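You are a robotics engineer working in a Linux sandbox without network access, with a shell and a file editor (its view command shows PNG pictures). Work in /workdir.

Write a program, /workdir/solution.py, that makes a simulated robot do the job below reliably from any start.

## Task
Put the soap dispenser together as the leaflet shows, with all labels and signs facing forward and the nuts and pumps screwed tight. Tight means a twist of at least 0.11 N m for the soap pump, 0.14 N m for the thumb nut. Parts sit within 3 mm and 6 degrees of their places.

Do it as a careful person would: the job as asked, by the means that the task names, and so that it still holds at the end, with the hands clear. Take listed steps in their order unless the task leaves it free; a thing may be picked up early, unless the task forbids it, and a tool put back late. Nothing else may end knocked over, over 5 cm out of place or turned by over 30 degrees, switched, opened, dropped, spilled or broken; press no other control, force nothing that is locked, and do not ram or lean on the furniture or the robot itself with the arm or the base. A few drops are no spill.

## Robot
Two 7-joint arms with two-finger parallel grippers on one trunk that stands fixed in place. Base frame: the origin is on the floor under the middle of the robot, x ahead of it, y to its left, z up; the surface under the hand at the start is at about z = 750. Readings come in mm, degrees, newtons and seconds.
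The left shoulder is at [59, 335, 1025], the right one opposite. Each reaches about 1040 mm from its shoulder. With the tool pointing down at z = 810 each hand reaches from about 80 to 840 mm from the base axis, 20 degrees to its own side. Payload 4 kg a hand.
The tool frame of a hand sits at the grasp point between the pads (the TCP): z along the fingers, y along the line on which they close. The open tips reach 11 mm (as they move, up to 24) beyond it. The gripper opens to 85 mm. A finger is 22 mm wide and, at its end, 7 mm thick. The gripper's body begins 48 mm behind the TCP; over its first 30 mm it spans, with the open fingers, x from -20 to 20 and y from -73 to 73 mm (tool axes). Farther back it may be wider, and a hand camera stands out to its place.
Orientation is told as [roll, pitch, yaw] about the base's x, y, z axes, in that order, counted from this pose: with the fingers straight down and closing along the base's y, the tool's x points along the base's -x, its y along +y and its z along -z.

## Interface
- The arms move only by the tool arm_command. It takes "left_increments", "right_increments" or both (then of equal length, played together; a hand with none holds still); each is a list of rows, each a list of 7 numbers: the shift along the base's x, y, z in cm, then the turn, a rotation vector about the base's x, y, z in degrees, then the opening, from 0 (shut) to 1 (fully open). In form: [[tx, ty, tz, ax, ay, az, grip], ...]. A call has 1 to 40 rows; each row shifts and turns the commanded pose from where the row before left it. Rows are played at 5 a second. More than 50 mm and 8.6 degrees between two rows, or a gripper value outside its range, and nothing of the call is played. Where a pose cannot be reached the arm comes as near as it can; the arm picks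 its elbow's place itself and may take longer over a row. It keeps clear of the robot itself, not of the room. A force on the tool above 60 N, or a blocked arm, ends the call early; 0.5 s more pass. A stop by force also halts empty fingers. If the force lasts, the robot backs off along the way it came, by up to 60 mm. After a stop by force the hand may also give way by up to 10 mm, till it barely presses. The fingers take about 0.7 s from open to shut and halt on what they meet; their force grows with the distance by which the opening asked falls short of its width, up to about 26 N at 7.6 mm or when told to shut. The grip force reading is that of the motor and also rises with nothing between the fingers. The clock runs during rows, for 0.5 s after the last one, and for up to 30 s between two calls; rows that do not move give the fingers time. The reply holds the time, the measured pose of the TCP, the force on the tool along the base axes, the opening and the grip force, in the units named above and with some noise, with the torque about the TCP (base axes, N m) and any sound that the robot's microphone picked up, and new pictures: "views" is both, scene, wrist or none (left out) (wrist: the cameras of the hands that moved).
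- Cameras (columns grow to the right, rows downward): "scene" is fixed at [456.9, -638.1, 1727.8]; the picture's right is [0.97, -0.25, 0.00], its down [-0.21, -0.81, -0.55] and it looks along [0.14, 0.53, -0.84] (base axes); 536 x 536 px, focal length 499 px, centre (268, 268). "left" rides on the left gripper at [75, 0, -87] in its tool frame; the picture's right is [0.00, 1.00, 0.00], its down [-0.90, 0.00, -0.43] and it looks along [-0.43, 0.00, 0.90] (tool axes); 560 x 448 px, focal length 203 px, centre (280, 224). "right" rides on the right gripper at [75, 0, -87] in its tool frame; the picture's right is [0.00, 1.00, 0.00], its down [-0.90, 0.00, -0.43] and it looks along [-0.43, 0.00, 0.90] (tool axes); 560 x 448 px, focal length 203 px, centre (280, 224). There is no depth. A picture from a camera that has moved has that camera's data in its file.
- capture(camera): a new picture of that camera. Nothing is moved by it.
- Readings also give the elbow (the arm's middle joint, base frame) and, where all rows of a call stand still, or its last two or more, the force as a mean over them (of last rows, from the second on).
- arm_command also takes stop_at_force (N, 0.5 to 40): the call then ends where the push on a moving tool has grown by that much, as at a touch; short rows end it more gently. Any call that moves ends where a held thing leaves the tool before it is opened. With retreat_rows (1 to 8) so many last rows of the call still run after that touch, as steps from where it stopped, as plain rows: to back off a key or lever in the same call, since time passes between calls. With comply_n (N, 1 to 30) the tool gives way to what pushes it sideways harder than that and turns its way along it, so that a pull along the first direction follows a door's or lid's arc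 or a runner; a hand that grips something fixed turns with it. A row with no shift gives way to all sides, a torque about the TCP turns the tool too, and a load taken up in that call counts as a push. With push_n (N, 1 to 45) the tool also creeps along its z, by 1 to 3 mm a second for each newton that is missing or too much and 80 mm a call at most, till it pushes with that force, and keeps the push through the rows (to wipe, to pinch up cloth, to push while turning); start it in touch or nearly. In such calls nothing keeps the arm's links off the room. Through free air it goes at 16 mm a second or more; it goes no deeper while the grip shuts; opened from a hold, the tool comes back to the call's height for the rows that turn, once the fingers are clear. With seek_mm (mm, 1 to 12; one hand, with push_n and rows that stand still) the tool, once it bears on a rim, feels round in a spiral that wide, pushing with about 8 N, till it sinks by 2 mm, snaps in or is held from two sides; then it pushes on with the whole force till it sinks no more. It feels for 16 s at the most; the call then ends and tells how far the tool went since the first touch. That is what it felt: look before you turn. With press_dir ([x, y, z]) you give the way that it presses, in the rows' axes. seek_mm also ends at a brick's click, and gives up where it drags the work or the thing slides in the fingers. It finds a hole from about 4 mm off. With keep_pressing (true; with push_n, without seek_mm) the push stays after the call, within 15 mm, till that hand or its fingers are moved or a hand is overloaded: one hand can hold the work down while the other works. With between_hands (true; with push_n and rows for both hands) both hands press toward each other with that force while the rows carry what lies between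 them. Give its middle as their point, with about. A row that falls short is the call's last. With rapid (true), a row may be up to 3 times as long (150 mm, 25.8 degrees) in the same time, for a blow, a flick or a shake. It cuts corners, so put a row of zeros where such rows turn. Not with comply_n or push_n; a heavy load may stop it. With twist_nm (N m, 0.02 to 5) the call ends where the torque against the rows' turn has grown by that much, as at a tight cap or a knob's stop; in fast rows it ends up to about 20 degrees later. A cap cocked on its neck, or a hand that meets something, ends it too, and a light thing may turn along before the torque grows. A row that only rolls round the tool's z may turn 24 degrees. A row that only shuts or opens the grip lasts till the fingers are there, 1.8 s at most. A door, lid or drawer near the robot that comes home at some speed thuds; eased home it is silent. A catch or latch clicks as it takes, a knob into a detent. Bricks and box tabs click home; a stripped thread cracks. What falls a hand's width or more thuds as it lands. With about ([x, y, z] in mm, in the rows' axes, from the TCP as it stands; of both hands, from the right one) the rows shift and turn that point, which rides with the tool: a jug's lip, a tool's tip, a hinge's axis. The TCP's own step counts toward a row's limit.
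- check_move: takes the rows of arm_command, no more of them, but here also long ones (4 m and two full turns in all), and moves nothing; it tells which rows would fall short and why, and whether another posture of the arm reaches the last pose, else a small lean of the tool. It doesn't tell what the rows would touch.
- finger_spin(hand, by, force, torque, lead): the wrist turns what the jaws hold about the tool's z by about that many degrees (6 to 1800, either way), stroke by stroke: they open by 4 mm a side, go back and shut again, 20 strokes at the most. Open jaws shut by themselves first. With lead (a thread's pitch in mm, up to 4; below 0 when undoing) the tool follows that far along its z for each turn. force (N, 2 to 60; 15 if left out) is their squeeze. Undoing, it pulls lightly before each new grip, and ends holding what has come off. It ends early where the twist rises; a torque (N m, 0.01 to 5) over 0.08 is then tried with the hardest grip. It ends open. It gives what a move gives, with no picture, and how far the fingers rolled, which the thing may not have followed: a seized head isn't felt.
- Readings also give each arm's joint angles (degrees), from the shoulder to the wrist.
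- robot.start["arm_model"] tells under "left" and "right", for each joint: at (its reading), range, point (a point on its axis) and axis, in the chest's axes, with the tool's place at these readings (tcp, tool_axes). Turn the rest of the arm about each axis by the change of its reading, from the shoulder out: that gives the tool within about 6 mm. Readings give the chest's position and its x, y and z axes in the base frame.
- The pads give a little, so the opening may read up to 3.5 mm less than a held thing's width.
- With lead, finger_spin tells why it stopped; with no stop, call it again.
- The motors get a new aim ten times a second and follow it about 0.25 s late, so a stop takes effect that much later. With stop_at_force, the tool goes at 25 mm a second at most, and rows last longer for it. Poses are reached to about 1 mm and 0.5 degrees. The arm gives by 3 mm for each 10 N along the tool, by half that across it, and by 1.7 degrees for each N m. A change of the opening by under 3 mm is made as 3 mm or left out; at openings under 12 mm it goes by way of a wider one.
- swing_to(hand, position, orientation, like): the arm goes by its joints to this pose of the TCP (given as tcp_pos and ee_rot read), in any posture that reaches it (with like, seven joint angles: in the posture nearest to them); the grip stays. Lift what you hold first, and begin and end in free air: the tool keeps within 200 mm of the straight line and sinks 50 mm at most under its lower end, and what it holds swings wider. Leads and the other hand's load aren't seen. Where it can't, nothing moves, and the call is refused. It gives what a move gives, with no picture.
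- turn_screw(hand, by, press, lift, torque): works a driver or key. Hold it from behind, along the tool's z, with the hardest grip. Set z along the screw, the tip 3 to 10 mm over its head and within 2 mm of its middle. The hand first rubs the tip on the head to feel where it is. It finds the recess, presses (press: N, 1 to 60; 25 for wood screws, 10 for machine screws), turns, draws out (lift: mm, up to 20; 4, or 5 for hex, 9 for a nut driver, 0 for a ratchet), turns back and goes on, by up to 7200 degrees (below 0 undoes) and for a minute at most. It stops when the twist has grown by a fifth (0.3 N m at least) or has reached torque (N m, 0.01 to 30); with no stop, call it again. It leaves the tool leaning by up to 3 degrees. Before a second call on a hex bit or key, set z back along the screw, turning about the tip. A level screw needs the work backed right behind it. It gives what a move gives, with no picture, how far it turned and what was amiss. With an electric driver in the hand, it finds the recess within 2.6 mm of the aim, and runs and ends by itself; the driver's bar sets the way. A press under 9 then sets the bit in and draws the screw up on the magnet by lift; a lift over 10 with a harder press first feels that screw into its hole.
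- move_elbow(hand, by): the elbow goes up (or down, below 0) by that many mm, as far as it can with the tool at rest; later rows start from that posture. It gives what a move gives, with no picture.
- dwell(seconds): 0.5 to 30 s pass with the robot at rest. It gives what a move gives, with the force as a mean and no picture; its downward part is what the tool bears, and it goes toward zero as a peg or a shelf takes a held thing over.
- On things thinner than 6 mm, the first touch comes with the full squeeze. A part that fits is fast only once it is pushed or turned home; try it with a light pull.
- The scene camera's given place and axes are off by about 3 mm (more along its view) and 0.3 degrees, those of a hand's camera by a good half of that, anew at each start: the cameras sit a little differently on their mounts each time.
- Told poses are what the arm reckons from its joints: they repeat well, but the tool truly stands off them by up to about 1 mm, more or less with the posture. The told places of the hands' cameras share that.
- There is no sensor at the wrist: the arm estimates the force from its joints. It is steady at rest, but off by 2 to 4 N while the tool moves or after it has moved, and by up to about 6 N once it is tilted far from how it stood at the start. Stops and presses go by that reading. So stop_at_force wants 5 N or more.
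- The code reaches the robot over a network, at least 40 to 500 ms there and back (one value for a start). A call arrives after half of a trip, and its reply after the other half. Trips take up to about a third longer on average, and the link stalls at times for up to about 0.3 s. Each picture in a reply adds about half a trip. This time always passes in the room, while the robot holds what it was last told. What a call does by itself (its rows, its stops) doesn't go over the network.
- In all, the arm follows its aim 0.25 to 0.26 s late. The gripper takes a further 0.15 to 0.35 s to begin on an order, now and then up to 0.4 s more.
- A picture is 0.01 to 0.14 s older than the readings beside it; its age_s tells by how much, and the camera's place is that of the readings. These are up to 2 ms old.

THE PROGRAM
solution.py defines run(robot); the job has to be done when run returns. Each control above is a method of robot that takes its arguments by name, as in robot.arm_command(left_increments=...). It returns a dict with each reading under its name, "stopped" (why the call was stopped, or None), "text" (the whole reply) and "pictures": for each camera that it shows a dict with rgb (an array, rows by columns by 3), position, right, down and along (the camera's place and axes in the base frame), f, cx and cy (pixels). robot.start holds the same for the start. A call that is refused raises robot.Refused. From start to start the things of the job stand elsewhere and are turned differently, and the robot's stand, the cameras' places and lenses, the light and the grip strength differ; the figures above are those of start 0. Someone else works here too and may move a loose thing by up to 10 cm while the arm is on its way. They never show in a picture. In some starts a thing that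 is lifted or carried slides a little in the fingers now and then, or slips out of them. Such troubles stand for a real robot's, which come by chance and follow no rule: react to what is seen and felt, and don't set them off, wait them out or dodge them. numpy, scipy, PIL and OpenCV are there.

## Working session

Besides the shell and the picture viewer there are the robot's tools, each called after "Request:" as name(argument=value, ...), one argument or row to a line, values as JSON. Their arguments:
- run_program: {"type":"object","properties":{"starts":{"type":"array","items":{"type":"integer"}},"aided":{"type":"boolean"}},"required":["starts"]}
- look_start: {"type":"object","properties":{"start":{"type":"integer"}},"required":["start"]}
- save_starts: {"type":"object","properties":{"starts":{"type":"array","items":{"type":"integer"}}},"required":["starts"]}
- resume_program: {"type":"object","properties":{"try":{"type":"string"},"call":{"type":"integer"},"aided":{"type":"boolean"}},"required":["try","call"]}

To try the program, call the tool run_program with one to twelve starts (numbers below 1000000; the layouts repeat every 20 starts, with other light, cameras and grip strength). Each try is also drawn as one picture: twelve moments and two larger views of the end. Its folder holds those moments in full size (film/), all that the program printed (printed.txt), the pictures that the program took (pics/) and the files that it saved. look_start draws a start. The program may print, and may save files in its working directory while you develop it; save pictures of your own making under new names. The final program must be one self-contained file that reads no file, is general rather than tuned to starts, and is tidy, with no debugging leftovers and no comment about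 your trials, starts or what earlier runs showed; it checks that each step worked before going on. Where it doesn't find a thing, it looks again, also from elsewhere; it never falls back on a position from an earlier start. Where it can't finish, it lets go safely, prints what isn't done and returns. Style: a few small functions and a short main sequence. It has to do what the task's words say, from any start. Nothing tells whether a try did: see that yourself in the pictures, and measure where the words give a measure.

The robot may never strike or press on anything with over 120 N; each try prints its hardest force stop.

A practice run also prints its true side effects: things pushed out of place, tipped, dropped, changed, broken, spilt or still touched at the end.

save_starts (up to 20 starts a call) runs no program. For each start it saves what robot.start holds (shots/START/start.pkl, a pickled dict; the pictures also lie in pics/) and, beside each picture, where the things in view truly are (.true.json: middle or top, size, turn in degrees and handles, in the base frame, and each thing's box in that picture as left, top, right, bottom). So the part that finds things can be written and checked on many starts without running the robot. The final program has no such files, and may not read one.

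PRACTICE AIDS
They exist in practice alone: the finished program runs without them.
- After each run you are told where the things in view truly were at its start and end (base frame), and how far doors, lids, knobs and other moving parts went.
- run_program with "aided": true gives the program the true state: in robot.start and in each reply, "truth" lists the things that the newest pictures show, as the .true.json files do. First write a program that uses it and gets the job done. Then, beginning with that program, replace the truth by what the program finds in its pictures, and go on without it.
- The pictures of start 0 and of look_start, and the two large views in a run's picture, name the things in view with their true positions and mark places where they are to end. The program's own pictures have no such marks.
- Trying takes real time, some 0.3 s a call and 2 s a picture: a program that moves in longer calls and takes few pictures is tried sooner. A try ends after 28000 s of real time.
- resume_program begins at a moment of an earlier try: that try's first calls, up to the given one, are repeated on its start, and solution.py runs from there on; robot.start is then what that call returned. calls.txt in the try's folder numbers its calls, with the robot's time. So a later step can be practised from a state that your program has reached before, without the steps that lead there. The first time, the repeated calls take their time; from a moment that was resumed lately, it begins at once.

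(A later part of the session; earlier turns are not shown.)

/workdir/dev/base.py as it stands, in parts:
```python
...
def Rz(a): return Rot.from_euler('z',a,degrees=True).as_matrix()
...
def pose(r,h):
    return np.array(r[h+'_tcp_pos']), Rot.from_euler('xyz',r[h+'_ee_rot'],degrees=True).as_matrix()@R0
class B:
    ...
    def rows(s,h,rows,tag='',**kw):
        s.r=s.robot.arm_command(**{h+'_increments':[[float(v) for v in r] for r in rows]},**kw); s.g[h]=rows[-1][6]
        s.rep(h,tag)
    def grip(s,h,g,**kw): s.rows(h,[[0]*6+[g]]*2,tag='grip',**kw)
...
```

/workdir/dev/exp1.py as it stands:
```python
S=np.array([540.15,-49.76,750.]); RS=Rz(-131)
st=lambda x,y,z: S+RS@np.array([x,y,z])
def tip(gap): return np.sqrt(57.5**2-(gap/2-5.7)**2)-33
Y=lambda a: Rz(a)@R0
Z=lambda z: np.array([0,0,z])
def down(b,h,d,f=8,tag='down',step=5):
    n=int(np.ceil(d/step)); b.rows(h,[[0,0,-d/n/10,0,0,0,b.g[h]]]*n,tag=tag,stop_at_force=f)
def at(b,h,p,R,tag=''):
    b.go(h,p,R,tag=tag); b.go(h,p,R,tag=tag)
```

Request:
resume_program(
  try="runs/009_start0",
  call=90,
  aided=true,
)

```text
start 0: the program ran to its end; ended at 373 s after 10 calls; force stops 0; side effects: soap pump0 is still touched; picture: runs/010_start0/film.png
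truly, at the start (base frame, mm): dispenser stand middle [540.0, -50.0, 817.0], turned -131.0 degrees; shampoo refill middle [605.0, 151.0, 825.0], turned -177.0 degrees; shampoo sign middle [530.0, 220.0, 772.0], turned -90.0 degrees; conditioner refill middle [645.0, 298.0, 825.0], turned -95.0 degrees; conditioner sign middle [530.0, 148.0, 772.0], turned -90.0 degrees; body wash refill middle [665.0, 220.0, 825.0], turned -87.0 degrees; body wash sign middle [530.0, 292.0, 772.0], turned -90.0 degrees; lock plate middle [720.0, -95.0, 774.0], turned -90.0 degrees; soap pump middle [640.0, -319.0, 842.0], turned -90.0 degrees; soap pump middle [640.0, -389.0, 842.0], turned -90.0 degrees; soap pump middle [639.0, -459.0, 842.0], turned -90.0 degrees; thumb nut middle [700.0, -515.0, 761.0], turned 26.0 degrees; thumb nut middle [575.0, -324.0, 765.0], turned 157.0 degrees; refill board middle [605.0, 220.0, 758.0], turned -90.0 degrees; pump board middle [608.0, -389.0, 809.0], turned -90.0 degrees
truly, at the end (base frame, mm): dispenser stand middle [540.0, -50.0, 817.0], turned -131.0 degrees; shampoo refill middle [597.0, -7.0, 829.0], turned -131.0 degrees; shampoo sign middle [530.0, 220.0, 772.0], turned -90.0 degrees; conditioner refill middle [552.0, -60.0, 829.0], turned -131.0 degrees; conditioner sign middle [530.0, 148.0, 772.0], turned -90.0 degrees; body wash refill middle [506.0, -114.0, 830.0], turned -131.0 degrees; body wash sign middle [530.0, 292.0, 772.0], turned -90.0 degrees; lock plate middle [552.0, -59.0, 872.0], turned -131.0 degrees; soap pump middle [504.0, -106.0, 861.0], turned -167.0 degrees; soap pump middle [640.0, -389.0, 842.0], turned -90.0 degrees; soap pump middle [639.0, -459.0, 842.0], turned -90.0 degrees; thumb nut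 middle [700.0, -515.0, 761.0], turned 26.0 degrees; thumb nut middle [469.0, -154.0, 883.0], turned -124.0 degrees; plate rest middle [720.0, -95.0, 760.0], turned -90.0 degrees; pump board middle [608.0, -389.0, 809.0], turned -90.0 degrees; refill board middle [605.0, 220.0, 758.0], turned -90.0 degrees
 t 359.6 right [647.9, -320.1, 1028.4] [-0.2, 0.0, -29.9] F [-1.2, 1.3, 0.6] T [-0.23, -0.16, -0.08] gap 32.0 25.5 q7 132.8 
over t 361.9 right [505.7, -112.5, 1040.2] [0.2, 0.3, 0.0] F [-0.2, 1.5, 1.4] T [-0.32, 0.04, -0.11] gap 32.0 25.6 q7 131.9 
 t 362.9 right [507.2, -113.0, 1029.3] [0.0, -0.2, 0.0] F [-0.7, 0.3, 1.2] T [-0.1, -0.08, -0.18] gap 32.0 26.0 q7 131.4 
 t 363.9 right [506.0, -112.7, 1029.3] [0.0, -0.2, 0.0] F [-0.2, 1.2, 1.5] T [-0.24, 0.01, -0.15] gap 32.0 26.0 q7 131.3 
down t 369.7 right [506.2, -113.4, 913.3] [0.0, -0.2, 0.0] F [-2.1, -0.5, 1.3] T [-0.1, -0.23, -0.06] gap 32.0 25.6 q7 126.1 stopped in row 25 (right hand): the force on the tool changed by as much as was asked; the
   truth [498.0, -113.0, 862.0] -90.0 0
turn t 371.9 right [506.3, -113.9, 912.8] [0.0, -0.1, -59.9] F [-0.6, 2.3, 1.5] T [-0.16, -0.04, -0.2] gap 32.0 26.2 q7 90.9 
turn t 373.0 right [506.7, -114.7, 912.8] [-0.2, 0.0, -77.6] F [-0.6, 1.7, 1.9] T [-0.22, -0.08, -0.17] gap 32.0 25.1 q7 80.4 stopped in row 3 (right hand): the torque grew by the amount asked; the commanded pose is 
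   truth [504.0, -106.0, 861.0] -167.0 1
```

```bash
cd /workdir; grep -v "^ t\|^grip" runs/010_start0/printed.txt | cut -c1-170 | head -40
```

```text
over t 361.9 right [505.7, -112.5, 1040.2] [0.2, 0.3, 0.0] F [-0.2, 1.5, 1.4] T [-0.32, 0.04, -0.11] gap 32.0 25.6 q7 131.9 
down t 369.7 right [506.2, -113.4, 913.3] [0.0, -0.2, 0.0] F [-2.1, -0.5, 1.3] T [-0.1, -0.23, -0.06] gap 32.0 25.6 q7 126.1 stopped in row 25 (right hand): the force on 
   truth [498.0, -113.0, 862.0] -90.0 0
turn t 371.9 right [506.3, -113.9, 912.8] [0.0, -0.1, -59.9] F [-0.6, 2.3, 1.5] T [-0.16, -0.04, -0.2] gap 32.0 26.2 q7 90.9 
turn t 373.0 right [506.7, -114.7, 912.8] [-0.2, 0.0, -77.6] F [-0.6, 1.7, 1.9] T [-0.22, -0.08, -0.17] gap 32.0 25.1 q7 80.4 stopped in row 3 (right hand): the torque gr
   truth [504.0, -106.0, 861.0] -167.0 1
```

```bash
cd /workdir; tail -4 runs/010_start0/calls.txt; cat dev/base.py dev/exp1.py - > solution.py <<'E'
def tr(b,name,near):
    r=b.robot.capture(camera='right')
    return [(t['centre'],t['yaw'],t['tilt']) for t in r['truth'] if (name in t['name'] or 'refill' in t['name']) and np.linalg.norm(np.array(t['centre'][:2])-near[:2])<30]
def run(robot):
    b=B(robot); h='right'; b.g[h]=0
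    C=st(70,16,0)
    for k in range(16):
        r=robot.arm_command(right_increments=[[0,0,-3*10/3600,0,0,-10,0]]+[[0]*7]*3)
        print(r['right_tcp_pos'],r['right_ee_rot'],r['right_ft_force'],r['right_ft_torque'],[l for l in r['text'].split('\n') if not l.startswith(('left','right','chest','time'))],tr(b,'soap pump',C) if k%3==0 else '')
E
```

```text
97 369.8 s capture
98 371.9 s arm_command
99 373.0 s arm_command
100 373.1 s capture
```

Request:
resume_program(
  try="runs/010_start0",
  call=97,
  aided=true,
)

```text
start 0: the program ran to its end; ended at 393 s after 22 calls; force stops 0; side effects: soap pump0 is still touched; picture: runs/011_start0/film.png
truly, at the start (base frame, mm): dispenser stand middle [540.0, -50.0, 817.0], turned -131.0 degrees; shampoo refill middle [605.0, 151.0, 825.0], turned -177.0 degrees; shampoo sign middle [530.0, 220.0, 772.0], turned -90.0 degrees; conditioner refill middle [645.0, 298.0, 825.0], turned -95.0 degrees; conditioner sign middle [530.0, 148.0, 772.0], turned -90.0 degrees; body wash refill middle [665.0, 220.0, 825.0], turned -87.0 degrees; body wash sign middle [530.0, 292.0, 772.0], turned -90.0 degrees; lock plate middle [720.0, -95.0, 774.0], turned -90.0 degrees; soap pump middle [640.0, -319.0, 842.0], turned -90.0 degrees; soap pump middle [640.0, -389.0, 842.0], turned -90.0 degrees; soap pump middle [639.0, -459.0, 842.0], turned -90.0 degrees; thumb nut middle [700.0, -515.0, 761.0], turned 26.0 degrees; thumb nut middle [575.0, -324.0, 765.0], turned 157.0 degrees; refill board middle [605.0, 220.0, 758.0], turned -90.0 degrees; pump board middle [608.0, -389.0, 809.0], turned -90.0 degrees
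truly, at the end (base frame, mm): dispenser stand middle [540.0, -50.0, 817.0], turned -131.0 degrees; shampoo refill middle [597.0, -7.0, 829.0], turned -131.0 degrees; shampoo sign middle [530.0, 220.0, 772.0], turned -90.0 degrees; conditioner refill middle [552.0, -60.0, 829.0], turned -131.0 degrees; conditioner sign middle [530.0, 148.0, 772.0], turned -90.0 degrees; body wash refill middle [506.0, -113.0, 830.0], turned -132.0 degrees; body wash sign middle [530.0, 292.0, 772.0], turned -90.0 degrees; lock plate middle [552.0, -59.0, 872.0], turned -131.0 degrees; soap pump middle [513.0, -110.0, 860.0], turned 111.0 degrees; soap pump middle [640.0, -389.0, 842.0], turned -90.0 degrees; soap pump middle [639.0, -459.0, 842.0], turned -90.0 degrees; thumb nut middle [700.0, -515.0, 761.0], turned 26.0 degrees; thumb nut middle [469.0, -154.0, 883.0], turned -124.0 degrees; plate rest middle [720.0, -95.0, 760.0], turned -90.0 degrees; pump board middle [608.0, -389.0, 809.0], turned -90.0 degrees; refill board middle [605.0, 220.0, 758.0], turned -90.0 degrees
[506.3, -113.0, 913.2] [0.2, -0.2, -9.7] [-0.8, 1.2, 1.6] [-0.33, -0.11, -0.15] [] [([506.0, -113.0, 830.0], -132.0, 0), ([498.0, -111.0, 861.0], -99.0, 0)]
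[506.4, -113.2, 913.1] [0.2, -0.1, -19.7] [-0.6, 2.1, 2.4] [-0.37, -0.09, -0.12] [] 
[506.5, -113.0, 913.0] [0.1, -0.1, -29.9] [-1.5, 2.7, 2.2] [-0.44, -0.16, -0.21] [] 
[506.5, -113.0, 913.0] [0.0, -0.1, -39.9] [-1.5, 0.9, 1.7] [-0.25, -0.17, -0.11] [] [([506.0, -113.0, 830.0], -132.0, 0), ([500.0, -107.0, 861.0], -130.0, 0)]
[506.5, -113.2, 912.9] [0.0, -0.1, -49.7] [-1.3, 1.3, 1.2] [-0.3, -0.25, -0.23] [] 
[506.5, -113.1, 912.8] [0.0, -0.1, -59.9] [-1.0, 1.0, 0.7] [-0.36, -0.16, -0.12] [] 
[506.5, -113.3, 912.7] [0.0, -0.1, -69.7] [-1.3, 1.7, 0.1] [-0.37, -0.13, -0.2] [] [([506.0, -113.0, 830.0], -132.0, 0), ([503.0, -105.0, 861.0], -159.0, 0)]
[506.3, -113.1, 912.9] [-0.1, -0.1, -79.9] [-0.4, 0.5, 0.3] [-0.22, -0.04, -0.21] [] 
[506.3, -113.3, 912.9] [-0.1, -0.1, -89.8] [-0.1, 1.3, 0.9] [-0.42, 0.05, -0.12] [] 
[506.3, -113.3, 912.8] [-0.1, 0.0, -99.7] [-2.1, 2.2, 0.6] [-0.35, -0.24, -0.06] [] [([506.0, -113.0, 830.0], -132.0, 0), ([507.0, -105.0, 861.0], 171.0, 0)]
[506.3, -113.4, 912.7] [-0.2, -0.1, -109.8] [-1.3, 1.1, 0.9] [-0.29, -0.13, -0.08] [] 
[506.3, -113.5, 912.7] [-0.3, -0.1, -120.0] [-0.7, 1.4, 1.0] [-0.31, -0.13, -0.22] [] 
[505.6, -113.3, 912.2] [0.0, 0.0, -129.8] [-0.8, 1.1, 1.3] [-0.13, -0.03, -0.07] [] [([505.0, -113.0, 830.0], -132.0, 0), ([511.0, -107.0, 861.0], 140.0, 0)]
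[505.7, -113.4, 912.2] [-0.1, -0.1, -139.8] [-1.1, 1.8, 2.0] [-0.39, -0.05, -0.12] [] 
[505.7, -113.4, 912.1] [-0.1, -0.1, -149.8] [0.1, 2.2, 1.3] [-0.41, 0.07, -0.21] [] 
[505.7, -113.5, 912.0] [-0.2, -0.1, -159.6] [-0.3, 1.2, 0.8] [-0.25, 0.0, -0.08] [] [([506.0, -113.0, 830.0], -132.0, 0), ([513.0, -110.0, 860.0], 111.0, 0)]
```

```bash
cd /workdir; cat dev/base.py dev/exp1.py - > solution.py <<'E'
def tr(b,name,near):
    r=b.robot.capture(camera='right')
    return [(t['centre'],t['yaw']) for t in r['truth'] if (name in t['name'] or 'refill' in t['name']) and np.linalg.norm(np.array(t['centre'][:2])-near[:2])<30 or 'stand' in t['name']]
def run(robot):
    b=B(robot); h='right'; b.g[h]=0; b.rep=lambda *a:None
    C=st(70,16,0); tot=0; high=0
    for s in range(8):
        for k in range(9):
            r=b.r=robot.arm_command(right_increments=[[0,0,-3.*10/3600,0,0,-10,0]]*2+[[0]*7]*1); tot+=20
            ex=[l for l in r['text'].split('\n') if not l.startswith(('left','right','chest','time'))]
            tz=r['right_ft_torque'][2]
            if tz>0.02: high+=1
            if high or k==8 or ex: print(tot,r['right_tcp_pos'][2],r['right_ee_rot'][2],r['right_ft_force'][2],tz,ex,tr(b,'soap pump',C))
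            if high>5: return
        b.grip(h,.55)
        p,R=pose(b.r,h)
        b.rows(h,[[0,0,2.5,0,0,0,.55]]*2+[[0,0,0,0,0,22.5,.55]]*8+[[0,0,0,0,0,0,.55]])
        at(b,h,[C[0],C[1],p[2]],Rz(180)@R)
        b.grip(h,0)
E
```

```text
(no output)
```

Request:
resume_program(
  try="runs/010_start0",
  call=97,
  aided=true,
)

```text
start 0: the program ran to its end; ended at 479 s after 85 calls; force stops 0; side effects: soap nut1 is still touched; soap pump0 is still touched; picture: runs/012_start0/film.png
truly, at the start (base frame, mm): dispenser stand middle [540.0, -50.0, 817.0], turned -131.0 degrees; shampoo refill middle [605.0, 151.0, 825.0], turned -177.0 degrees; shampoo sign middle [530.0, 220.0, 772.0], turned -90.0 degrees; conditioner refill middle [645.0, 298.0, 825.0], turned -95.0 degrees; conditioner sign middle [530.0, 148.0, 772.0], turned -90.0 degrees; body wash refill middle [665.0, 220.0, 825.0], turned -87.0 degrees; body wash sign middle [530.0, 292.0, 772.0], turned -90.0 degrees; lock plate middle [720.0, -95.0, 774.0], turned -90.0 degrees; soap pump middle [640.0, -319.0, 842.0], turned -90.0 degrees; soap pump middle [640.0, -389.0, 842.0], turned -90.0 degrees; soap pump middle [639.0, -459.0, 842.0], turned -90.0 degrees; thumb nut middle [700.0, -515.0, 761.0], turned 26.0 degrees; thumb nut middle [575.0, -324.0, 765.0], turned 157.0 degrees; refill board middle [605.0, 220.0, 758.0], turned -90.0 degrees; pump board middle [608.0, -389.0, 809.0], turned -90.0 degrees
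truly, at the end (base frame, mm): dispenser stand middle [559.0, -20.0, 819.0], turned -136.0 degrees; shampoo refill middle [619.0, 17.0, 831.0], turned -136.0 degrees; shampoo sign middle [531.0, 231.0, 772.0], turned -88.0 degrees; conditioner refill middle [569.0, -31.0, 831.0], turned -136.0 degrees; conditioner sign middle [533.0, 159.0, 772.0], turned -88.0 degrees; body wash refill middle [520.0, -81.0, 831.0], turned -137.0 degrees; body wash sign middle [529.0, 303.0, 772.0], turned -88.0 degrees; lock plate middle [571.0, -33.0, 873.0], turned -136.0 degrees; soap pump middle [513.0, -81.0, 857.0], turned -96.0 degrees; soap pump middle [640.0, -389.0, 842.0], turned -90.0 degrees; soap pump middle [639.0, -459.0, 842.0], turned -90.0 degrees; thumb nut middle [700.0, -515.0, 761.0], turned 26.0 degrees; thumb nut middle [481.0, -120.0, 884.0], turned -129.0 degrees; plate rest middle [720.0, -95.0, 760.0], turned -90.0 degrees; pump board middle [608.0, -389.0, 809.0], turned -90.0 degrees; refill board middle [606.0, 233.0, 758.0], turned -88.0 degrees
180 911.9 -179.8 1.9 -0.06 [] [([540.0, -50.0, 817.0], -131.0), ([506.0, -113.0, 830.0], -132.0), ([514.0, -113.0, 860.0], 90.0)]
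360 910.3 -179.8 0.5 -0.04 [] [([540.0, -50.0, 817.0], -131.0), ([506.0, -113.0, 830.0], -131.0), ([499.0, -113.0, 859.0], -89.0)]
540 908.3 -179.7 1.2 -0.22 [] [([540.0, -50.0, 817.0], -131.0), ([505.0, -113.0, 830.0], -132.0), ([513.0, -113.0, 857.0], 91.0)]
720 906.6 -179.2 0.8 0.1 [] [([540.0, -50.0, 817.0], -131.0), ([506.0, -112.0, 830.0], -132.0), ([498.0, -113.0, 856.0], -89.0)]
740 907.0 -18.9 2.0 0.28 [] [([540.0, -50.0, 817.0], -131.0), ([505.0, -113.0, 830.0], -132.0), ([497.0, -113.0, 856.0], -91.0)]
760 906.7 -39.4 1.5 -0.08 [] [([540.0, -50.0, 817.0], -131.0), ([505.0, -112.0, 830.0], -132.0), ([497.0, -112.0, 856.0], -91.0)]
780 906.9 -59.1 1.7 0.3 [] [([540.0, -50.0, 817.0], -131.0), ([505.0, -112.0, 830.0], -132.0), ([497.0, -111.0, 856.0], -91.0)]
800 907.1 -78.8 6.0 0.6 [] [([537.0, -47.0, 817.0], -133.0), ([501.0, -108.0, 830.0], -134.0), ([494.0, -107.0, 856.0], -93.0)]
820 907.4 -99.5 8.2 0.04 [] [([541.0, -40.0, 817.0], -135.0), ([503.0, -99.0, 830.0], -136.0), ([496.0, -98.0, 856.0], -95.0)]
840 905.3 -119.6 3.1 -0.01 [] [([552.0, -32.0, 817.0], -133.0), ([516.0, -92.0, 830.0], -133.0), ([509.0, -92.0, 856.0], -92.0)]
860 906.9 -139.6 1.5 -0.08 ['stopped in row 3 (right hand): the held thing left the tool; the commanded pose is now the measured one'] [([552.0, -32.0, 817.0], -133.0), ([516.0, -93.0, 830.0], -134.0), ([508.0, -92.0, 856.0], -92.0)]
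880 907.8 -159.4 3.7 -0.1 [] [([552.0, -32.0, 817.0], -133.0), ([516.0, -93.0, 830.0], -133.0), ([509.0, -92.0, 856.0], -92.0)]
900 908.5 -179.3 6.8 -0.01 [] [([552.0, -32.0, 817.0], -133.0), ([517.0, -93.0, 830.0], -133.0), ([509.0, -92.0, 856.0], -92.0)]
920 910.8 -17.9 13.3 0.43 [] [([559.0, -20.0, 819.0], -136.0)]
```

```bash
cd /workdir && ls -la . dev tmp runs shots/0 shots/0/pics && cat dev/base.py && cat dev/exp1.py && cat dev/tools.py
```

```text
.:
total 36
drwxr-xr-x  8 agent agent 4096 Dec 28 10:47 .
drwxr-xr-x 22 root  root  4096 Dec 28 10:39 ..
drwxr-xr-x  2 agent agent 4096 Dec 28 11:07 dev
drwxr-xr-x  2 agent agent 4096 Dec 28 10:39 pics
drwxr-xr-x 13 agent agent 4096 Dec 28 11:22 runs
drwxr-xr-x 22 agent agent 4096 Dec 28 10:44 shots
-rw-r--r--  1 agent agent 3964 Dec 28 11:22 solution.py
drwxr-xr-x  3 agent agent 4096 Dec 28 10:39 start0
drwxr-xr-x  2 agent agent 4096 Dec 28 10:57 tmp

dev:
total 28
drwxr-xr-x 2 agent agent 4096 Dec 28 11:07 .
drwxr-xr-x 8 agent agent 4096 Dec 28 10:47 ..
-rw-r--r-- 1 agent agent 2525 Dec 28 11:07 base.py
-rw-r--r-- 1 agent agent  394 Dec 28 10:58 exp1.py
-rw-r--r-- 1 agent agent 7238 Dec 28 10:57 fit0.py
-rw-r--r-- 1 agent agent 1850 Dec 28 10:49 tools.py

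runs:
total 52
drwxr-xr-x 13 agent agent 4096 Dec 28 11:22 .
drwxr-xr-x  8 agent agent 4096 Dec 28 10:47 ..
drwxr-xr-x  3 agent agent 4096 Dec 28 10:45 002_start13
drwxr-xr-x  4 agent agent 4096 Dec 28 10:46 003_start0
drwxr-xr-x  4 agent agent 4096 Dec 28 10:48 004_start0
drwxr-xr-x  4 agent agent 4096 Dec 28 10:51 005_start0
drwxr-xr-x  4 agent agent 4096 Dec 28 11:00 006_start0
drwxr-xr-x  4 agent agent 4096 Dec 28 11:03 007_start0
drwxr-xr-x  4 agent agent 4096 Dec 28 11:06 008_start0
drwxr-xr-x  4 agent agent 4096 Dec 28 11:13 009_start0
drwxr-xr-x  4 agent agent 4096 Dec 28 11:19 010_start0
drwxr-xr-x  4 agent agent 4096 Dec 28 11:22 011_start0
drwxr-xr-x  4 agent agent 4096 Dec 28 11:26 012_start0

shots/0:
total 2332
drwxr-xr-x  3 agent agent    4096 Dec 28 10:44 .
drwxr-xr-x 22 agent agent    4096 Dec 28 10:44 ..
drwxr-xr-x  2 agent agent    4096 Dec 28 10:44 pics
-rw-r--r--  1 agent agent 2371776 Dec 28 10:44 start.pkl

shots/0/pics:
total 1156
drwxr-xr-x 2 agent agent   4096 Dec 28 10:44 .
drwxr-xr-x 3 agent agent   4096 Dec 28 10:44 ..
-rw-r--r-- 1 agent agent    190 Jan  1  1970 000_left.json
-rw-r--r-- 1 agent agent 341164 Jan  1  1970 000_left.png
-rw-r--r-- 1 agent agent   2488 Jan  1  1970 000_left.true.json
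-rw-r--r-- 1 agent agent    194 Jan  1  1970 000_right.json
-rw-r--r-- 1 agent agent 329792 Jan  1  1970 000_right.png
-rw-r--r-- 1 agent agent   2555 Jan  1  1970 000_right.true.json
-rw-r--r-- 1 agent agent    196 Jan  1  1970 000_scene.json
-rw-r--r-- 1 agent agent 471910 Jan  1  1970 000_scene.png
-rw-r--r-- 1 agent agent   2613 Jan  1  1970 000_scene.true.json

tmp:
total 13496
drwxr-xr-x 2 agent agent    4096 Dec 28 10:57 .
drwxr-xr-x 8 agent agent    4096 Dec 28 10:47 ..
-rw-r--r-- 1 agent agent    1190 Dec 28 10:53 P0.pkl
-rw-r--r-- 1 agent agent  593872 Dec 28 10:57 a.png
-rw-r--r-- 1 agent agent 1732999 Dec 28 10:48 b.png
-rw-r--r-- 1 agent agent 1224985 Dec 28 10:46 c.png
-rw-r--r-- 1 agent agent    2523 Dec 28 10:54 c1.py
-rw-r--r-- 1 agent agent     866 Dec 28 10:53 c2.py
-rw-r--r-- 1 agent agent    2894 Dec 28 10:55 c3.py
-rw-r--r-- 1 agent agent    1739 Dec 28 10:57 c4.py
-rw-r--r-- 1 agent agent     745 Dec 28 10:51 m.py
-rw-r--r-- 1 agent agent     566 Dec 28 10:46 mont.py
-rw-r--r-- 1 agent agent 1385794 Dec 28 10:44 s0.png
-rw-r--r-- 1 agent agent 2631395 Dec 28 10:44 scenes0.png
-rw-r--r-- 1 agent agent 2727357 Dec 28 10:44 scenes12.png
-rw-r--r-- 1 agent agent  909768 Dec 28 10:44 scenes18.png
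-rw-r--r-- 1 agent agent 2555719 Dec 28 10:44 scenes6.png
-rw-r--r-- 1 agent agent     892 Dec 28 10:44 tab.py
import numpy as np, pickle
from scipy.spatial.transform import Rotation as Rot
R0=np.diag([-1.,1,-1])
def Rz(a): return Rot.from_euler('z',a,degrees=True).as_matrix()
def Ry(a): return Rot.from_euler('y',a,degrees=True).as_matrix()
def Rx(a): return Rot.from_euler('x',a,degrees=True).as_matrix()
def pose(r,h):
    return np.array(r[h+'_tcp_pos']), Rot.from_euler('xyz',r[h+'_ee_rot'],degrees=True).as_matrix()@R0
class B:
    def __init__(s,robot):
        s.robot=robot; s.r=robot.start; s.g={h:min(1,s.r[h+'_finger_gap']/85) for h in('left','right')}; s.log=[]
    def rep(s,h,tag=''):
        r=s.r
        print(tag,'t',r['time'],h,r[h+'_tcp_pos'],r[h+'_ee_rot'],'F',r[h+'_ft_force'],'T',r[h+'_ft_torque'],'gap',r[h+'_finger_gap'],r[h+'_grip_force'],'q7',r[h+'_joint angles'][6],(r['stopped'] or '')[:90])
        for l in r['text'].split('\n'):
            k=l.split(':')[0]
            if not l.startswith(('left_','right_','chest','time','stopped')) and 'allow a turn' not in l: print('    >',l)
        s.log.append((tag,r))
    def go(s,h,p,R,g=None,views=None,step=40,tag='',**kw):
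        if g is not None: s.g[h]=g
        g=s.g[h]
        p0,Rr=pose(s.r,h)
        d=np.array(p)-p0; w=Rot.from_matrix(R@Rr.T).as_rotvec(degrees=True)
        n=int(max(np.linalg.norm(d)/step,np.linalg.norm(w)/7,0))+1
        rows=[[*(d/10/n),*(w/n),g]]*n+[[0]*6+[g]]
        if views: kw['views']=views
        s.r=s.robot.arm_command(**{h+'_increments':[[float(v) for v in r] for r in rows]},**kw)
        s.rep(h,tag)
    def rows(s,h,rows,tag='',**kw):
        s.r=s.robot.arm_command(**{h+'_increments':[[float(v) for v in r] for r in rows]},**kw); s.g[h]=rows[-1][6]
        s.rep(h,tag)
    def grip(s,h,g,**kw): s.rows(h,[[0]*6+[g]]*2,tag='grip',**kw)
    def call(s,h,name,**kw):
        s.r=getattr(s.robot,name)(hand=h,**kw); s.rep(h,name)
    def cap(s,c,tag=''):
        r=s.robot.capture(camera=c); s.log.append((tag,r)); return r
    def look(s,h,target,dist,yaw,elev,tag='look'):
        a=np.radians(yaw); e=np.radians(elev)
        al=np.array([np.cos(a)*np.cos(e),np.sin(a)*np.cos(e),-np.sin(e)])
        R=Rz(yaw)@Ry(-(64.4-elev))@R0
        c=np.array(target)-al*dist
        s.go(h,c-R@np.array([75,0,-87]),R,views='wrist',tag=tag)
    def truth(s,names=None):
        r=s.cap('scene')
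        for t in r.get('truth',[]):
            if names is None or any(n in t['name'] for n in names): print('   truth',t['name'],t['centre'],t['yaw'],t['tilt'])
    def save(s): pickle.dump(s.log,open('log.pkl','wb'))
S=np.array([540.15,-49.76,750.]); RS=Rz(-131)
st=lambda x,y,z: S+RS@np.array([x,y,z])
def tip(gap): return np.sqrt(57.5**2-(gap/2-5.7)**2)-33
Y=lambda a: Rz(a)@R0
Z=lambda z: np.array([0,0,z])
def down(b,h,d,f=8,tag='down',step=5):
    n=int(np.ceil(d/step)); b.rows(h,[[0,0,-d/n/10,0,0,0,b.g[h]]]*n,tag=tag,stop_at_force=f)
def at(b,h,p,R,tag=''):
    b.go(h,p,R,tag=tag); b.go(h,p,R,tag=tag)
import numpy as np, cv2, json, pickle, sys
from PIL import Image
sys.path.insert(0,'/workdir/dev')
from base import *
def load(path):
    p=json.load(open(path.replace('.png','.json')))
    p={k:(np.array(v) if isinstance(v,list) else v) for k,v in p.items()}
    p['rgb']=np.array(Image.open(path).convert('RGB')); return p
def proj(p,X):
    d=np.asarray(X,float)-p['position']
    z=d@p['along']
    return np.stack([p['cx']+p['f']*(d@p['right'])/z-.5,p['cy']+p['f']*(d@p['down'])/z-.5],-1)
def rect(p,o,ex,ey,xr,yr,s=4,grid=10,gamma=1):
    xs=np.arange(xr[0],xr[1],1/s); ys=np.arange(yr[1],yr[0],-1/s)
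    X=np.array(o)+xs[None,:,None]*np.array(ex)+ys[:,None,None]*np.array(ey)
    uv=proj(p,X).astype(np.float32)
    im=cv2.remap(p['rgb'],uv[...,0],uv[...,1],cv2.INTER_CUBIC)
    im=(255*(im/255.)**gamma).astype(np.uint8)
    if grid:
        ov=im.copy()
        for x in range(int(np.ceil(xr[0]/grid))*grid,int(xr[1]),grid):
            u=int(round((x-xr[0])*s)); cv2.line(ov,(u,0),(u,im.shape[0]),(255,0,0) if x%50==0 else (0,255,255),1)
            if x%(2*grid)==0: cv2.putText(im,str(x),(u+1,10),0,.38,(255,255,0),1); cv2.putText(ov,str(x),(u+1,10),0,.38,(255,255,0),1)
        for y in range(int(np.ceil(yr[0]/grid))*grid,int(yr[1]),grid):
            v=int(round((yr[1]-y)*s)); cv2.line(ov,(0,v),(im.shape[1],v),(255,0,0) if y%50==0 else (0,255,255),1)
            if y%(2*grid)==0: cv2.putText(im,str(y),(0,v-1),0,.38,(255,255,0),1); cv2.putText(ov,str(y),(0,v-1),0,.38,(255,255,0),1)
        im=cv2.addWeighted(im,.72,ov,.28,0)
    return im
def mont(ims,cols,out):
    w=max(i.shape[1] for i in ims);h=max(i.shape[0] for i in ims)
    M=np.zeros((h*((len(ims)+cols-1)//cols),w*cols,3),np.uint8)
    for k,i in enumerate(ims): M[h*(k//cols):h*(k//cols)+i.shape[0],w*(k%cols):w*(k%cols)+i.shape[1]]=i
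    Image.fromarray(M).save(out)
```

```bash
cd /workdir && cat dev/fit0.py && cat tmp/tab.py && cat solution.py | tail -60
```

```text
import numpy as np, cv2
from scipy.spatial.transform import Rotation
from tools import *
def frame(t=(0,0,0),R=None):
    T=np.eye(4); T[:3,3]=t
    if R is not None: T[:3,:3]=R
    return T
def apply(T,X): return np.asarray(X,float)@T[:3,:3].T+T[:3,3]
inv=np.linalg.inv
def twist(x): return frame(x[:3],Rotation.from_rotvec(x[3:6],degrees=True).as_matrix())
def unit(v): return v/np.maximum(np.linalg.norm(v,axis=-1,keepdims=True),1e-9)
GAM=[1.]
class Shape:
    def __init__(s): s.boxes=[]; s.cyls=[]; s.e=[]
    def line(s,a,b,r=0,out=(0,0,0),side=0,step=2.5):
        a=np.array(a,float);b=np.array(b,float);n=max(1,int(np.linalg.norm(b-a)/step+.37))
        for k in range(n): s.e.append([*(a+(b-a)*(k+.5)/n),*unit(b-a),r,*out,side])
    def rect(s,x,y,z,hx,hy):
        for k in(-1,1):
            s.line((x-hx+1,y+k*hy,z),(x+hx-1,y+k*hy,z)); s.line((x+k*hx,y-hy+1,z),(x+k*hx,y+hy-1,z))
    def ring(s,x,y,z,r):
        n=max(10,int(r*2.5+.37))
        for a in np.arange(n)*2*np.pi/n: s.e.append([x+r*np.cos(a),y+r*np.sin(a),z,-np.sin(a),np.cos(a),0,0,0,0,0,0])
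    def box(s,c,h,r=0,edges=True):
        c=np.array(c,float);h=np.array(h,float); s.boxes.append([*c,*(h-.3*r)])
        if edges:
            for i in range(3):
                for u in(-1,1):
                    for v in(-1,1):
                        o=np.roll([0,u,v],i); d=np.eye(3)[i]*(h[i]-r-.5); m=c+o*(h-r)
                        s.line(m-d,m+d,r,o/2**.5 if r else (0,0,0))
    def cyl(s,x,y,z0,z1,r,rims=(1,1),sides=True):
        s.cyls.append([x,y,(z0+z1)/2,r,(z1-z0)/2])
        if sides:
            for k in(-1,1): s.line((x,y,z0+.5),(x,y,z1-.5),r,side=k)
        for z,k in zip((z0,z1),rims):
            if k: s.ring(x,y,z,r)
    def done(s):
        s.e=np.array(s.e).reshape(-1,11); s.boxes=np.array(s.boxes).reshape(-1,6); s.cyls=np.array(s.cyls).reshape(-1,5); return s
    def outline(s,eye):
        e=s.e; p,t,r,out,side=e[:,:3],e[:,3:6],e[:,6],e[:,7:10],e[:,10]
        n=unit(np.cross(t,p-eye)); d=(n*out).sum(1)
        n*=np.where(side!=0,side,np.sign(d))[:,None]
        ok=(r==0)|(side!=0)|(abs(d)>.69)
        return p+n*r[:,None],t,ok
    def blocks(s,eye,X,shrink=.3):
        d=X-eye; d=np.where(abs(d)<1e-6,1e-6,d); hit=np.zeros(len(X),bool)
        if len(s.boxes):
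            m=(s.boxes[None,:,:3]-eye)/d[:,None]; h=(s.boxes[None,:,3:]-shrink)/abs(d)[:,None]
            a,b=(m-h).max(2),(m+h).min(2); hit|=((a<b)&(a<1)&(b>0)).any(1)
        if len(s.cyls):
            c=s.cyls; o=c[:,:2]-eye[:2]; dd=(d[:,:2]**2).sum(1)[:,None]; m=d[:,:2]@o.T/dd
            w=m*m-((o*o).sum(1)-(c[:,3]-shrink)**2)/dd; h=np.sqrt(np.maximum(w,0))
            mz=(c[:,2]-eye[2])/d[:,2:]; hz=(c[:,4]-shrink)/abs(d[:,2:])
            a,b=np.maximum(m-h,mz-hz),np.minimum(m+h,mz+hz); hit|=((a<b)&(a<1)&(b>0)).any(1)
        return hit
def tip(gap): return np.sqrt(57.5**2-(gap/2-5.7)**2)-33
def hand(gap,P=None):
    P=P or dict(pw=11,pt=6.5,pl=37.5,pz=0,pg=0)
    s=Shape(); t=tip(gap)+P['pz']; g=gap/2+P['pg']
    for k in(-1,1):
        s.box((0,k*(g+P['pt']/2),t-P['pl']/2),(P['pw'],P['pt']/2,P['pl']/2))
        s.box((0,k*(g+10.5),t-26),(9,4,20),edges=False)
        s.box((0,k*(g+17),t-54),(15,15,14),edges=False)
        s.box((0,k*(g/2+33),t-72),(21,g/4+22,24),edges=False)
    s.box((0,0,-80),(22,45,32),edges=False)
    return s.done()
class View:
    def __init__(s,r,cam):
        p=r['pictures'][cam]; s.cam=cam; s.rgb=p['rgb']; s.f=p['f']; s.c=np.array([p['cx'],p['cy']])-.5
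        s.T=frame(p['position'],Rotation.from_matrix(np.array([p['right'],p['down'],p['along']]).T).as_matrix())
        s.img=cv2.GaussianBlur((s.rgb.astype(np.float32)/255)**GAM[0],(0,0),.5)
        if cam!='scene':
            t,R=pose(r,cam); s.tool=frame(t,R); s.gap=r[cam+'_finger_gap']
    def px(s,Xc): return s.c+s.f*Xc[...,:2]/Xc[...,2:]
def match(v,uv,n,reach):
    o=np.arange(-reach-1,reach+1.01,.5); t=n[:,::-1]*[1,-1]
    prof=0
    for k in(-1,0,1):
        q=(uv[:,None]+k*t[:,None]+o[None,:,None]*n[:,None]).astype(np.float32)
        prof=prof+cv2.remap(v.img,q[...,0],q[...,1],cv2.INTER_CUBIC)/3
    g=np.linalg.norm(prof[:,2:]-prof[:,:-2],axis=2); o=o[1:-1]; m=np.maximum(prof.mean((1,2)),.003)[:,None]; g=g*.5/GAM[0]*m**(.5/GAM[0]-1)
    pk=(g[:,1:-1]>=g[:,2:])&(g[:,1:-1]>=g[:,:-2])
    sc=pk*np.minimum(g[:,1:-1],.1)*np.exp(-.5*(o[1:-1]/(reach*.6))**2); j=sc.argmax(1)+1; i=np.arange(len(uv))
    a,b,c=g[i,j-1],g[i,j],g[i,j+1]
    off=o[j]+.25*(a-c)/np.minimum(a-2*b+c,-1e-6)
    return np.clip(off,-reach,reach),np.clip((b-.012)/.04,0,1)*(sc.max(1)>0)
def calib(views,build,x0,sig,iters=(4,3,3,2,2,1.5,1.5,1.5),verbose=True):
    """build(P,view)-> (camera pose, [(shape,T,use)])"""
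    keys=list(x0); x=np.array([x0[k] for k in keys],float); xp=x.copy(); S=np.array([sig.get(k,2.) for k in keys])
    for reach in iters:
        obs=[]
        P=dict(zip(keys,x))
        for v in views:
            C,bodies=build(P,v)
            for bi,(sh,T,use) in enumerate(bodies):
                if not use: continue
                X,t,ok=sh.outline(apply(inv(T),C[:3,3])); W=apply(T,X); M=inv(C)@T; Xc=apply(M,X)
                uv=v.px(Xc); ok&=(Xc[:,2]>20)&(uv>8).all(1)&(uv<np.array(v.rgb.shape[1::-1])-8).all(1)
                for s2,T2,_ in bodies: ok&=~s2.blocks(apply(inv(T2),C[:3,3]),apply(inv(T2),W),.3 if s2 is sh else -1.5)
                if not ok.any(): continue
                tt=unit(v.px(apply(M,X+t*.1))-uv)[ok]; n=tt[:,::-1]*[1,-1]
                off,w=match(v,uv[ok],n,reach); obs.append((v,bi,ok,uv[ok]+off[:,None]*n,n,w,off))
        def res(x):
            P=dict(zip(keys,x)); out=[]; last=None
            for v,bi,ok,q,n,w,_ in obs:
                if v is not last: C,bodies=build(P,v); last=v
                sh,T,_=bodies[bi]; X=sh.outline(apply(inv(T),C[:3,3]))[0]
                if len(X)!=len(ok): out.append(-_o[id(ok)]); continue
                out.append(((v.px(apply(inv(C)@T,X[ok]))-q)*n).sum(1))
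            return np.concatenate(out)
        _o={id(o[2]):o[6] for o in obs}
        r=res(x); J=np.array([(res(x+np.eye(len(x))[i]*1e-3)-r)/1e-3 for i in range(len(x))]).T
        w0=np.concatenate([o[5] for o in obs]); dx=np.zeros(len(x))
        for _ in range(6):
            w=w0/(1+((r+J@dx)/(reach*.25))**2)/1.5**2
            H=J.T@(J*w[:,None])+np.diag(1/S**2); dx=-np.linalg.solve(H,J.T@(w*r)+(x-xp)/S**2)
        x=x+dx
    if verbose:
        sd=np.sqrt(np.diag(inv(H))); print(' '.join(f'{k}={a:.2f}({b:.2f})' for k,a,b in zip(keys,x,sd)),'| med res',np.median(abs(r[w0>.5])).round(3),len(r))
    return dict(zip(keys,x)),obs
def draw(v,obs,s=4,pad=12,g=.8):
    O=[o for o in obs if o[0] is v]; uv=np.concatenate([o[3]-o[6][:,None]*o[4] for o in O])
    lo=np.maximum(uv.min(0).astype(int)-pad,0); hi=uv.max(0).astype(int)+pad
    im=cv2.resize(v.rgb[lo[1]:hi[1],lo[0]:hi[0]],None,fx=s,fy=s,interpolation=cv2.INTER_CUBIC); im=(255*(im/255.)**g).astype(np.uint8)
    for p in uv: cv2.circle(im,tuple(((p-lo+.5)*s*16).astype(int)),16,(255,0,0),-1,cv2.LINE_AA,4)
    return im
def mount(P,h): return twist([P[h+k] for k in('tx','ty','tz','rx','ry','rz')])
def mount0(h,x0,sig):
    for k in('tx','ty','tz'): x0[h+k]=0; sig[h+k]=1.5
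    for k in('rx','ry','rz'): x0[h+k]=0; sig[h+k]=.2
import json,pickle,collections
T=collections.defaultdict(list)
for s in range(20):
    seen={}
    for c in ('scene','left','right'):
        for t in json.load(open(f'shots/{s}/pics/000_{c}.true.json'))['things']:
            seen[(t['name'],tuple(t['centre']))]=t
    for (n,c),t in sorted(seen.items()):
        T[n].append(f"{s}:{[int(v) for v in c]} y{t['yaw']:.0f}"+(f" t{t['tilt']}" if t['tilt'] else '')+''.join(f' {k}={v}' for k,v in t.items() if k not in('name','centre','size','yaw','tilt','foot_top_z','box')))
for n,l in T.items():
    print(n); print('  '+'; '.join(l))
for s in range(20):
    st=pickle.load(open(f'shots/{s}/start.pkl','rb'))
    print(s,st['left_tcp_pos'],st['left_ee_rot'],st['right_tcp_pos'],st['right_ee_rot'],st['chest position'],st['chest axes'][0],[ (c,p['f'],p['rgb'].shape[:2]) for c,p in st['pictures'].items()], st['pictures']['scene']['position'])
            k=l.split(':')[0]
            if not l.startswith(('left_','right_','chest','time','stopped')) and 'allow a turn' not in l: print('    >',l)
        s.log.append((tag,r))
    def go(s,h,p,R,g=None,views=None,step=40,tag='',**kw):
        if g is not None: s.g[h]=g
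        g=s.g[h]
        p0,Rr=pose(s.r,h)
        d=np.array(p)-p0; w=Rot.from_matrix(R@Rr.T).as_rotvec(degrees=True)
        n=int(max(np.linalg.norm(d)/step,np.linalg.norm(w)/7,0))+1
        rows=[[*(d/10/n),*(w/n),g]]*n+[[0]*6+[g]]
        if views: kw['views']=views
        s.r=s.robot.arm_command(**{h+'_increments':[[float(v) for v in r] for r in rows]},**kw)
        s.rep(h,tag)
    def rows(s,h,rows,tag='',**kw):
        s.r=s.robot.arm_command(**{h+'_increments':[[float(v) for v in r] for r in rows]},**kw); s.g[h]=rows[-1][6]
        s.rep(h,tag)
    def grip(s,h,g,**kw): s.rows(h,[[0]*6+[g]]*2,tag='grip',**kw)
    def call(s,h,name,**kw):
        s.r=getattr(s.robot,name)(hand=h,**kw); s.rep(h,name)
    def cap(s,c,tag=''):
        r=s.robot.capture(camera=c); s.log.append((tag,r)); return r
    def look(s,h,target,dist,yaw,elev,tag='look'):
        a=np.radians(yaw); e=np.radians(elev)
        al=np.array([np.cos(a)*np.cos(e),np.sin(a)*np.cos(e),-np.sin(e)])
        R=Rz(yaw)@Ry(-(64.4-elev))@R0
        c=np.array(target)-al*dist
        s.go(h,c-R@np.array([75,0,-87]),R,views='wrist',tag=tag)
    def truth(s,names=None):
        r=s.cap('scene')
        for t in r.get('truth',[]):
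            if names is None or any(n in t['name'] for n in names): print('   truth',t['name'],t['centre'],t['yaw'],t['tilt'])
    def save(s): pickle.dump(s.log,open('log.pkl','wb'))
S=np.array([540.15,-49.76,750.]); RS=Rz(-131)
st=lambda x,y,z: S+RS@np.array([x,y,z])
def tip(gap): return np.sqrt(57.5**2-(gap/2-5.7)**2)-33
Y=lambda a: Rz(a)@R0
Z=lambda z: np.array([0,0,z])
def down(b,h,d,f=8,tag='down',step=5):
    n=int(np.ceil(d/step)); b.rows(h,[[0,0,-d/n/10,0,0,0,b.g[h]]]*n,tag=tag,stop_at_force=f)
def at(b,h,p,R,tag=''):
    b.go(h,p,R,tag=tag); b.go(h,p,R,tag=tag)
def tr(b,name,near):
    r=b.robot.capture(camera='right')
    return [(t['centre'],t['yaw']) for t in r['truth'] if (name in t['name'] or 'refill' in t['name']) and np.linalg.norm(np.array(t['centre'][:2])-near[:2])<30 or 'stand' in t['name']]
def run(robot):
    b=B(robot); h='right'; b.g[h]=0; b.rep=lambda *a:None
    C=st(70,16,0); tot=0; high=0
    for s in range(8):
        for k in range(9):
            r=b.r=robot.arm_command(right_increments=[[0,0,-3.*10/3600,0,0,-10,0]]*2+[[0]*7]*1); tot+=20
            ex=[l for l in r['text'].split('\n') if not l.startswith(('left','right','chest','time'))]
            tz=r['right_ft_torque'][2]
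            if tz>0.02: high+=1
            if high or k==8 or ex: print(tot,r['right_tcp_pos'][2],r['right_ee_rot'][2],r['right_ft_force'][2],tz,ex,tr(b,'soap pump',C))
            if high>5: return
        b.grip(h,.55)
        p,R=pose(b.r,h)
        b.rows(h,[[0,0,2.5,0,0,0,.55]]*2+[[0,0,0,0,0,22.5,.55]]*8+[[0,0,0,0,0,0,.55]])
        at(b,h,[C[0],C[1],p[2]],Rz(180)@R)
        b.grip(h,0)
```

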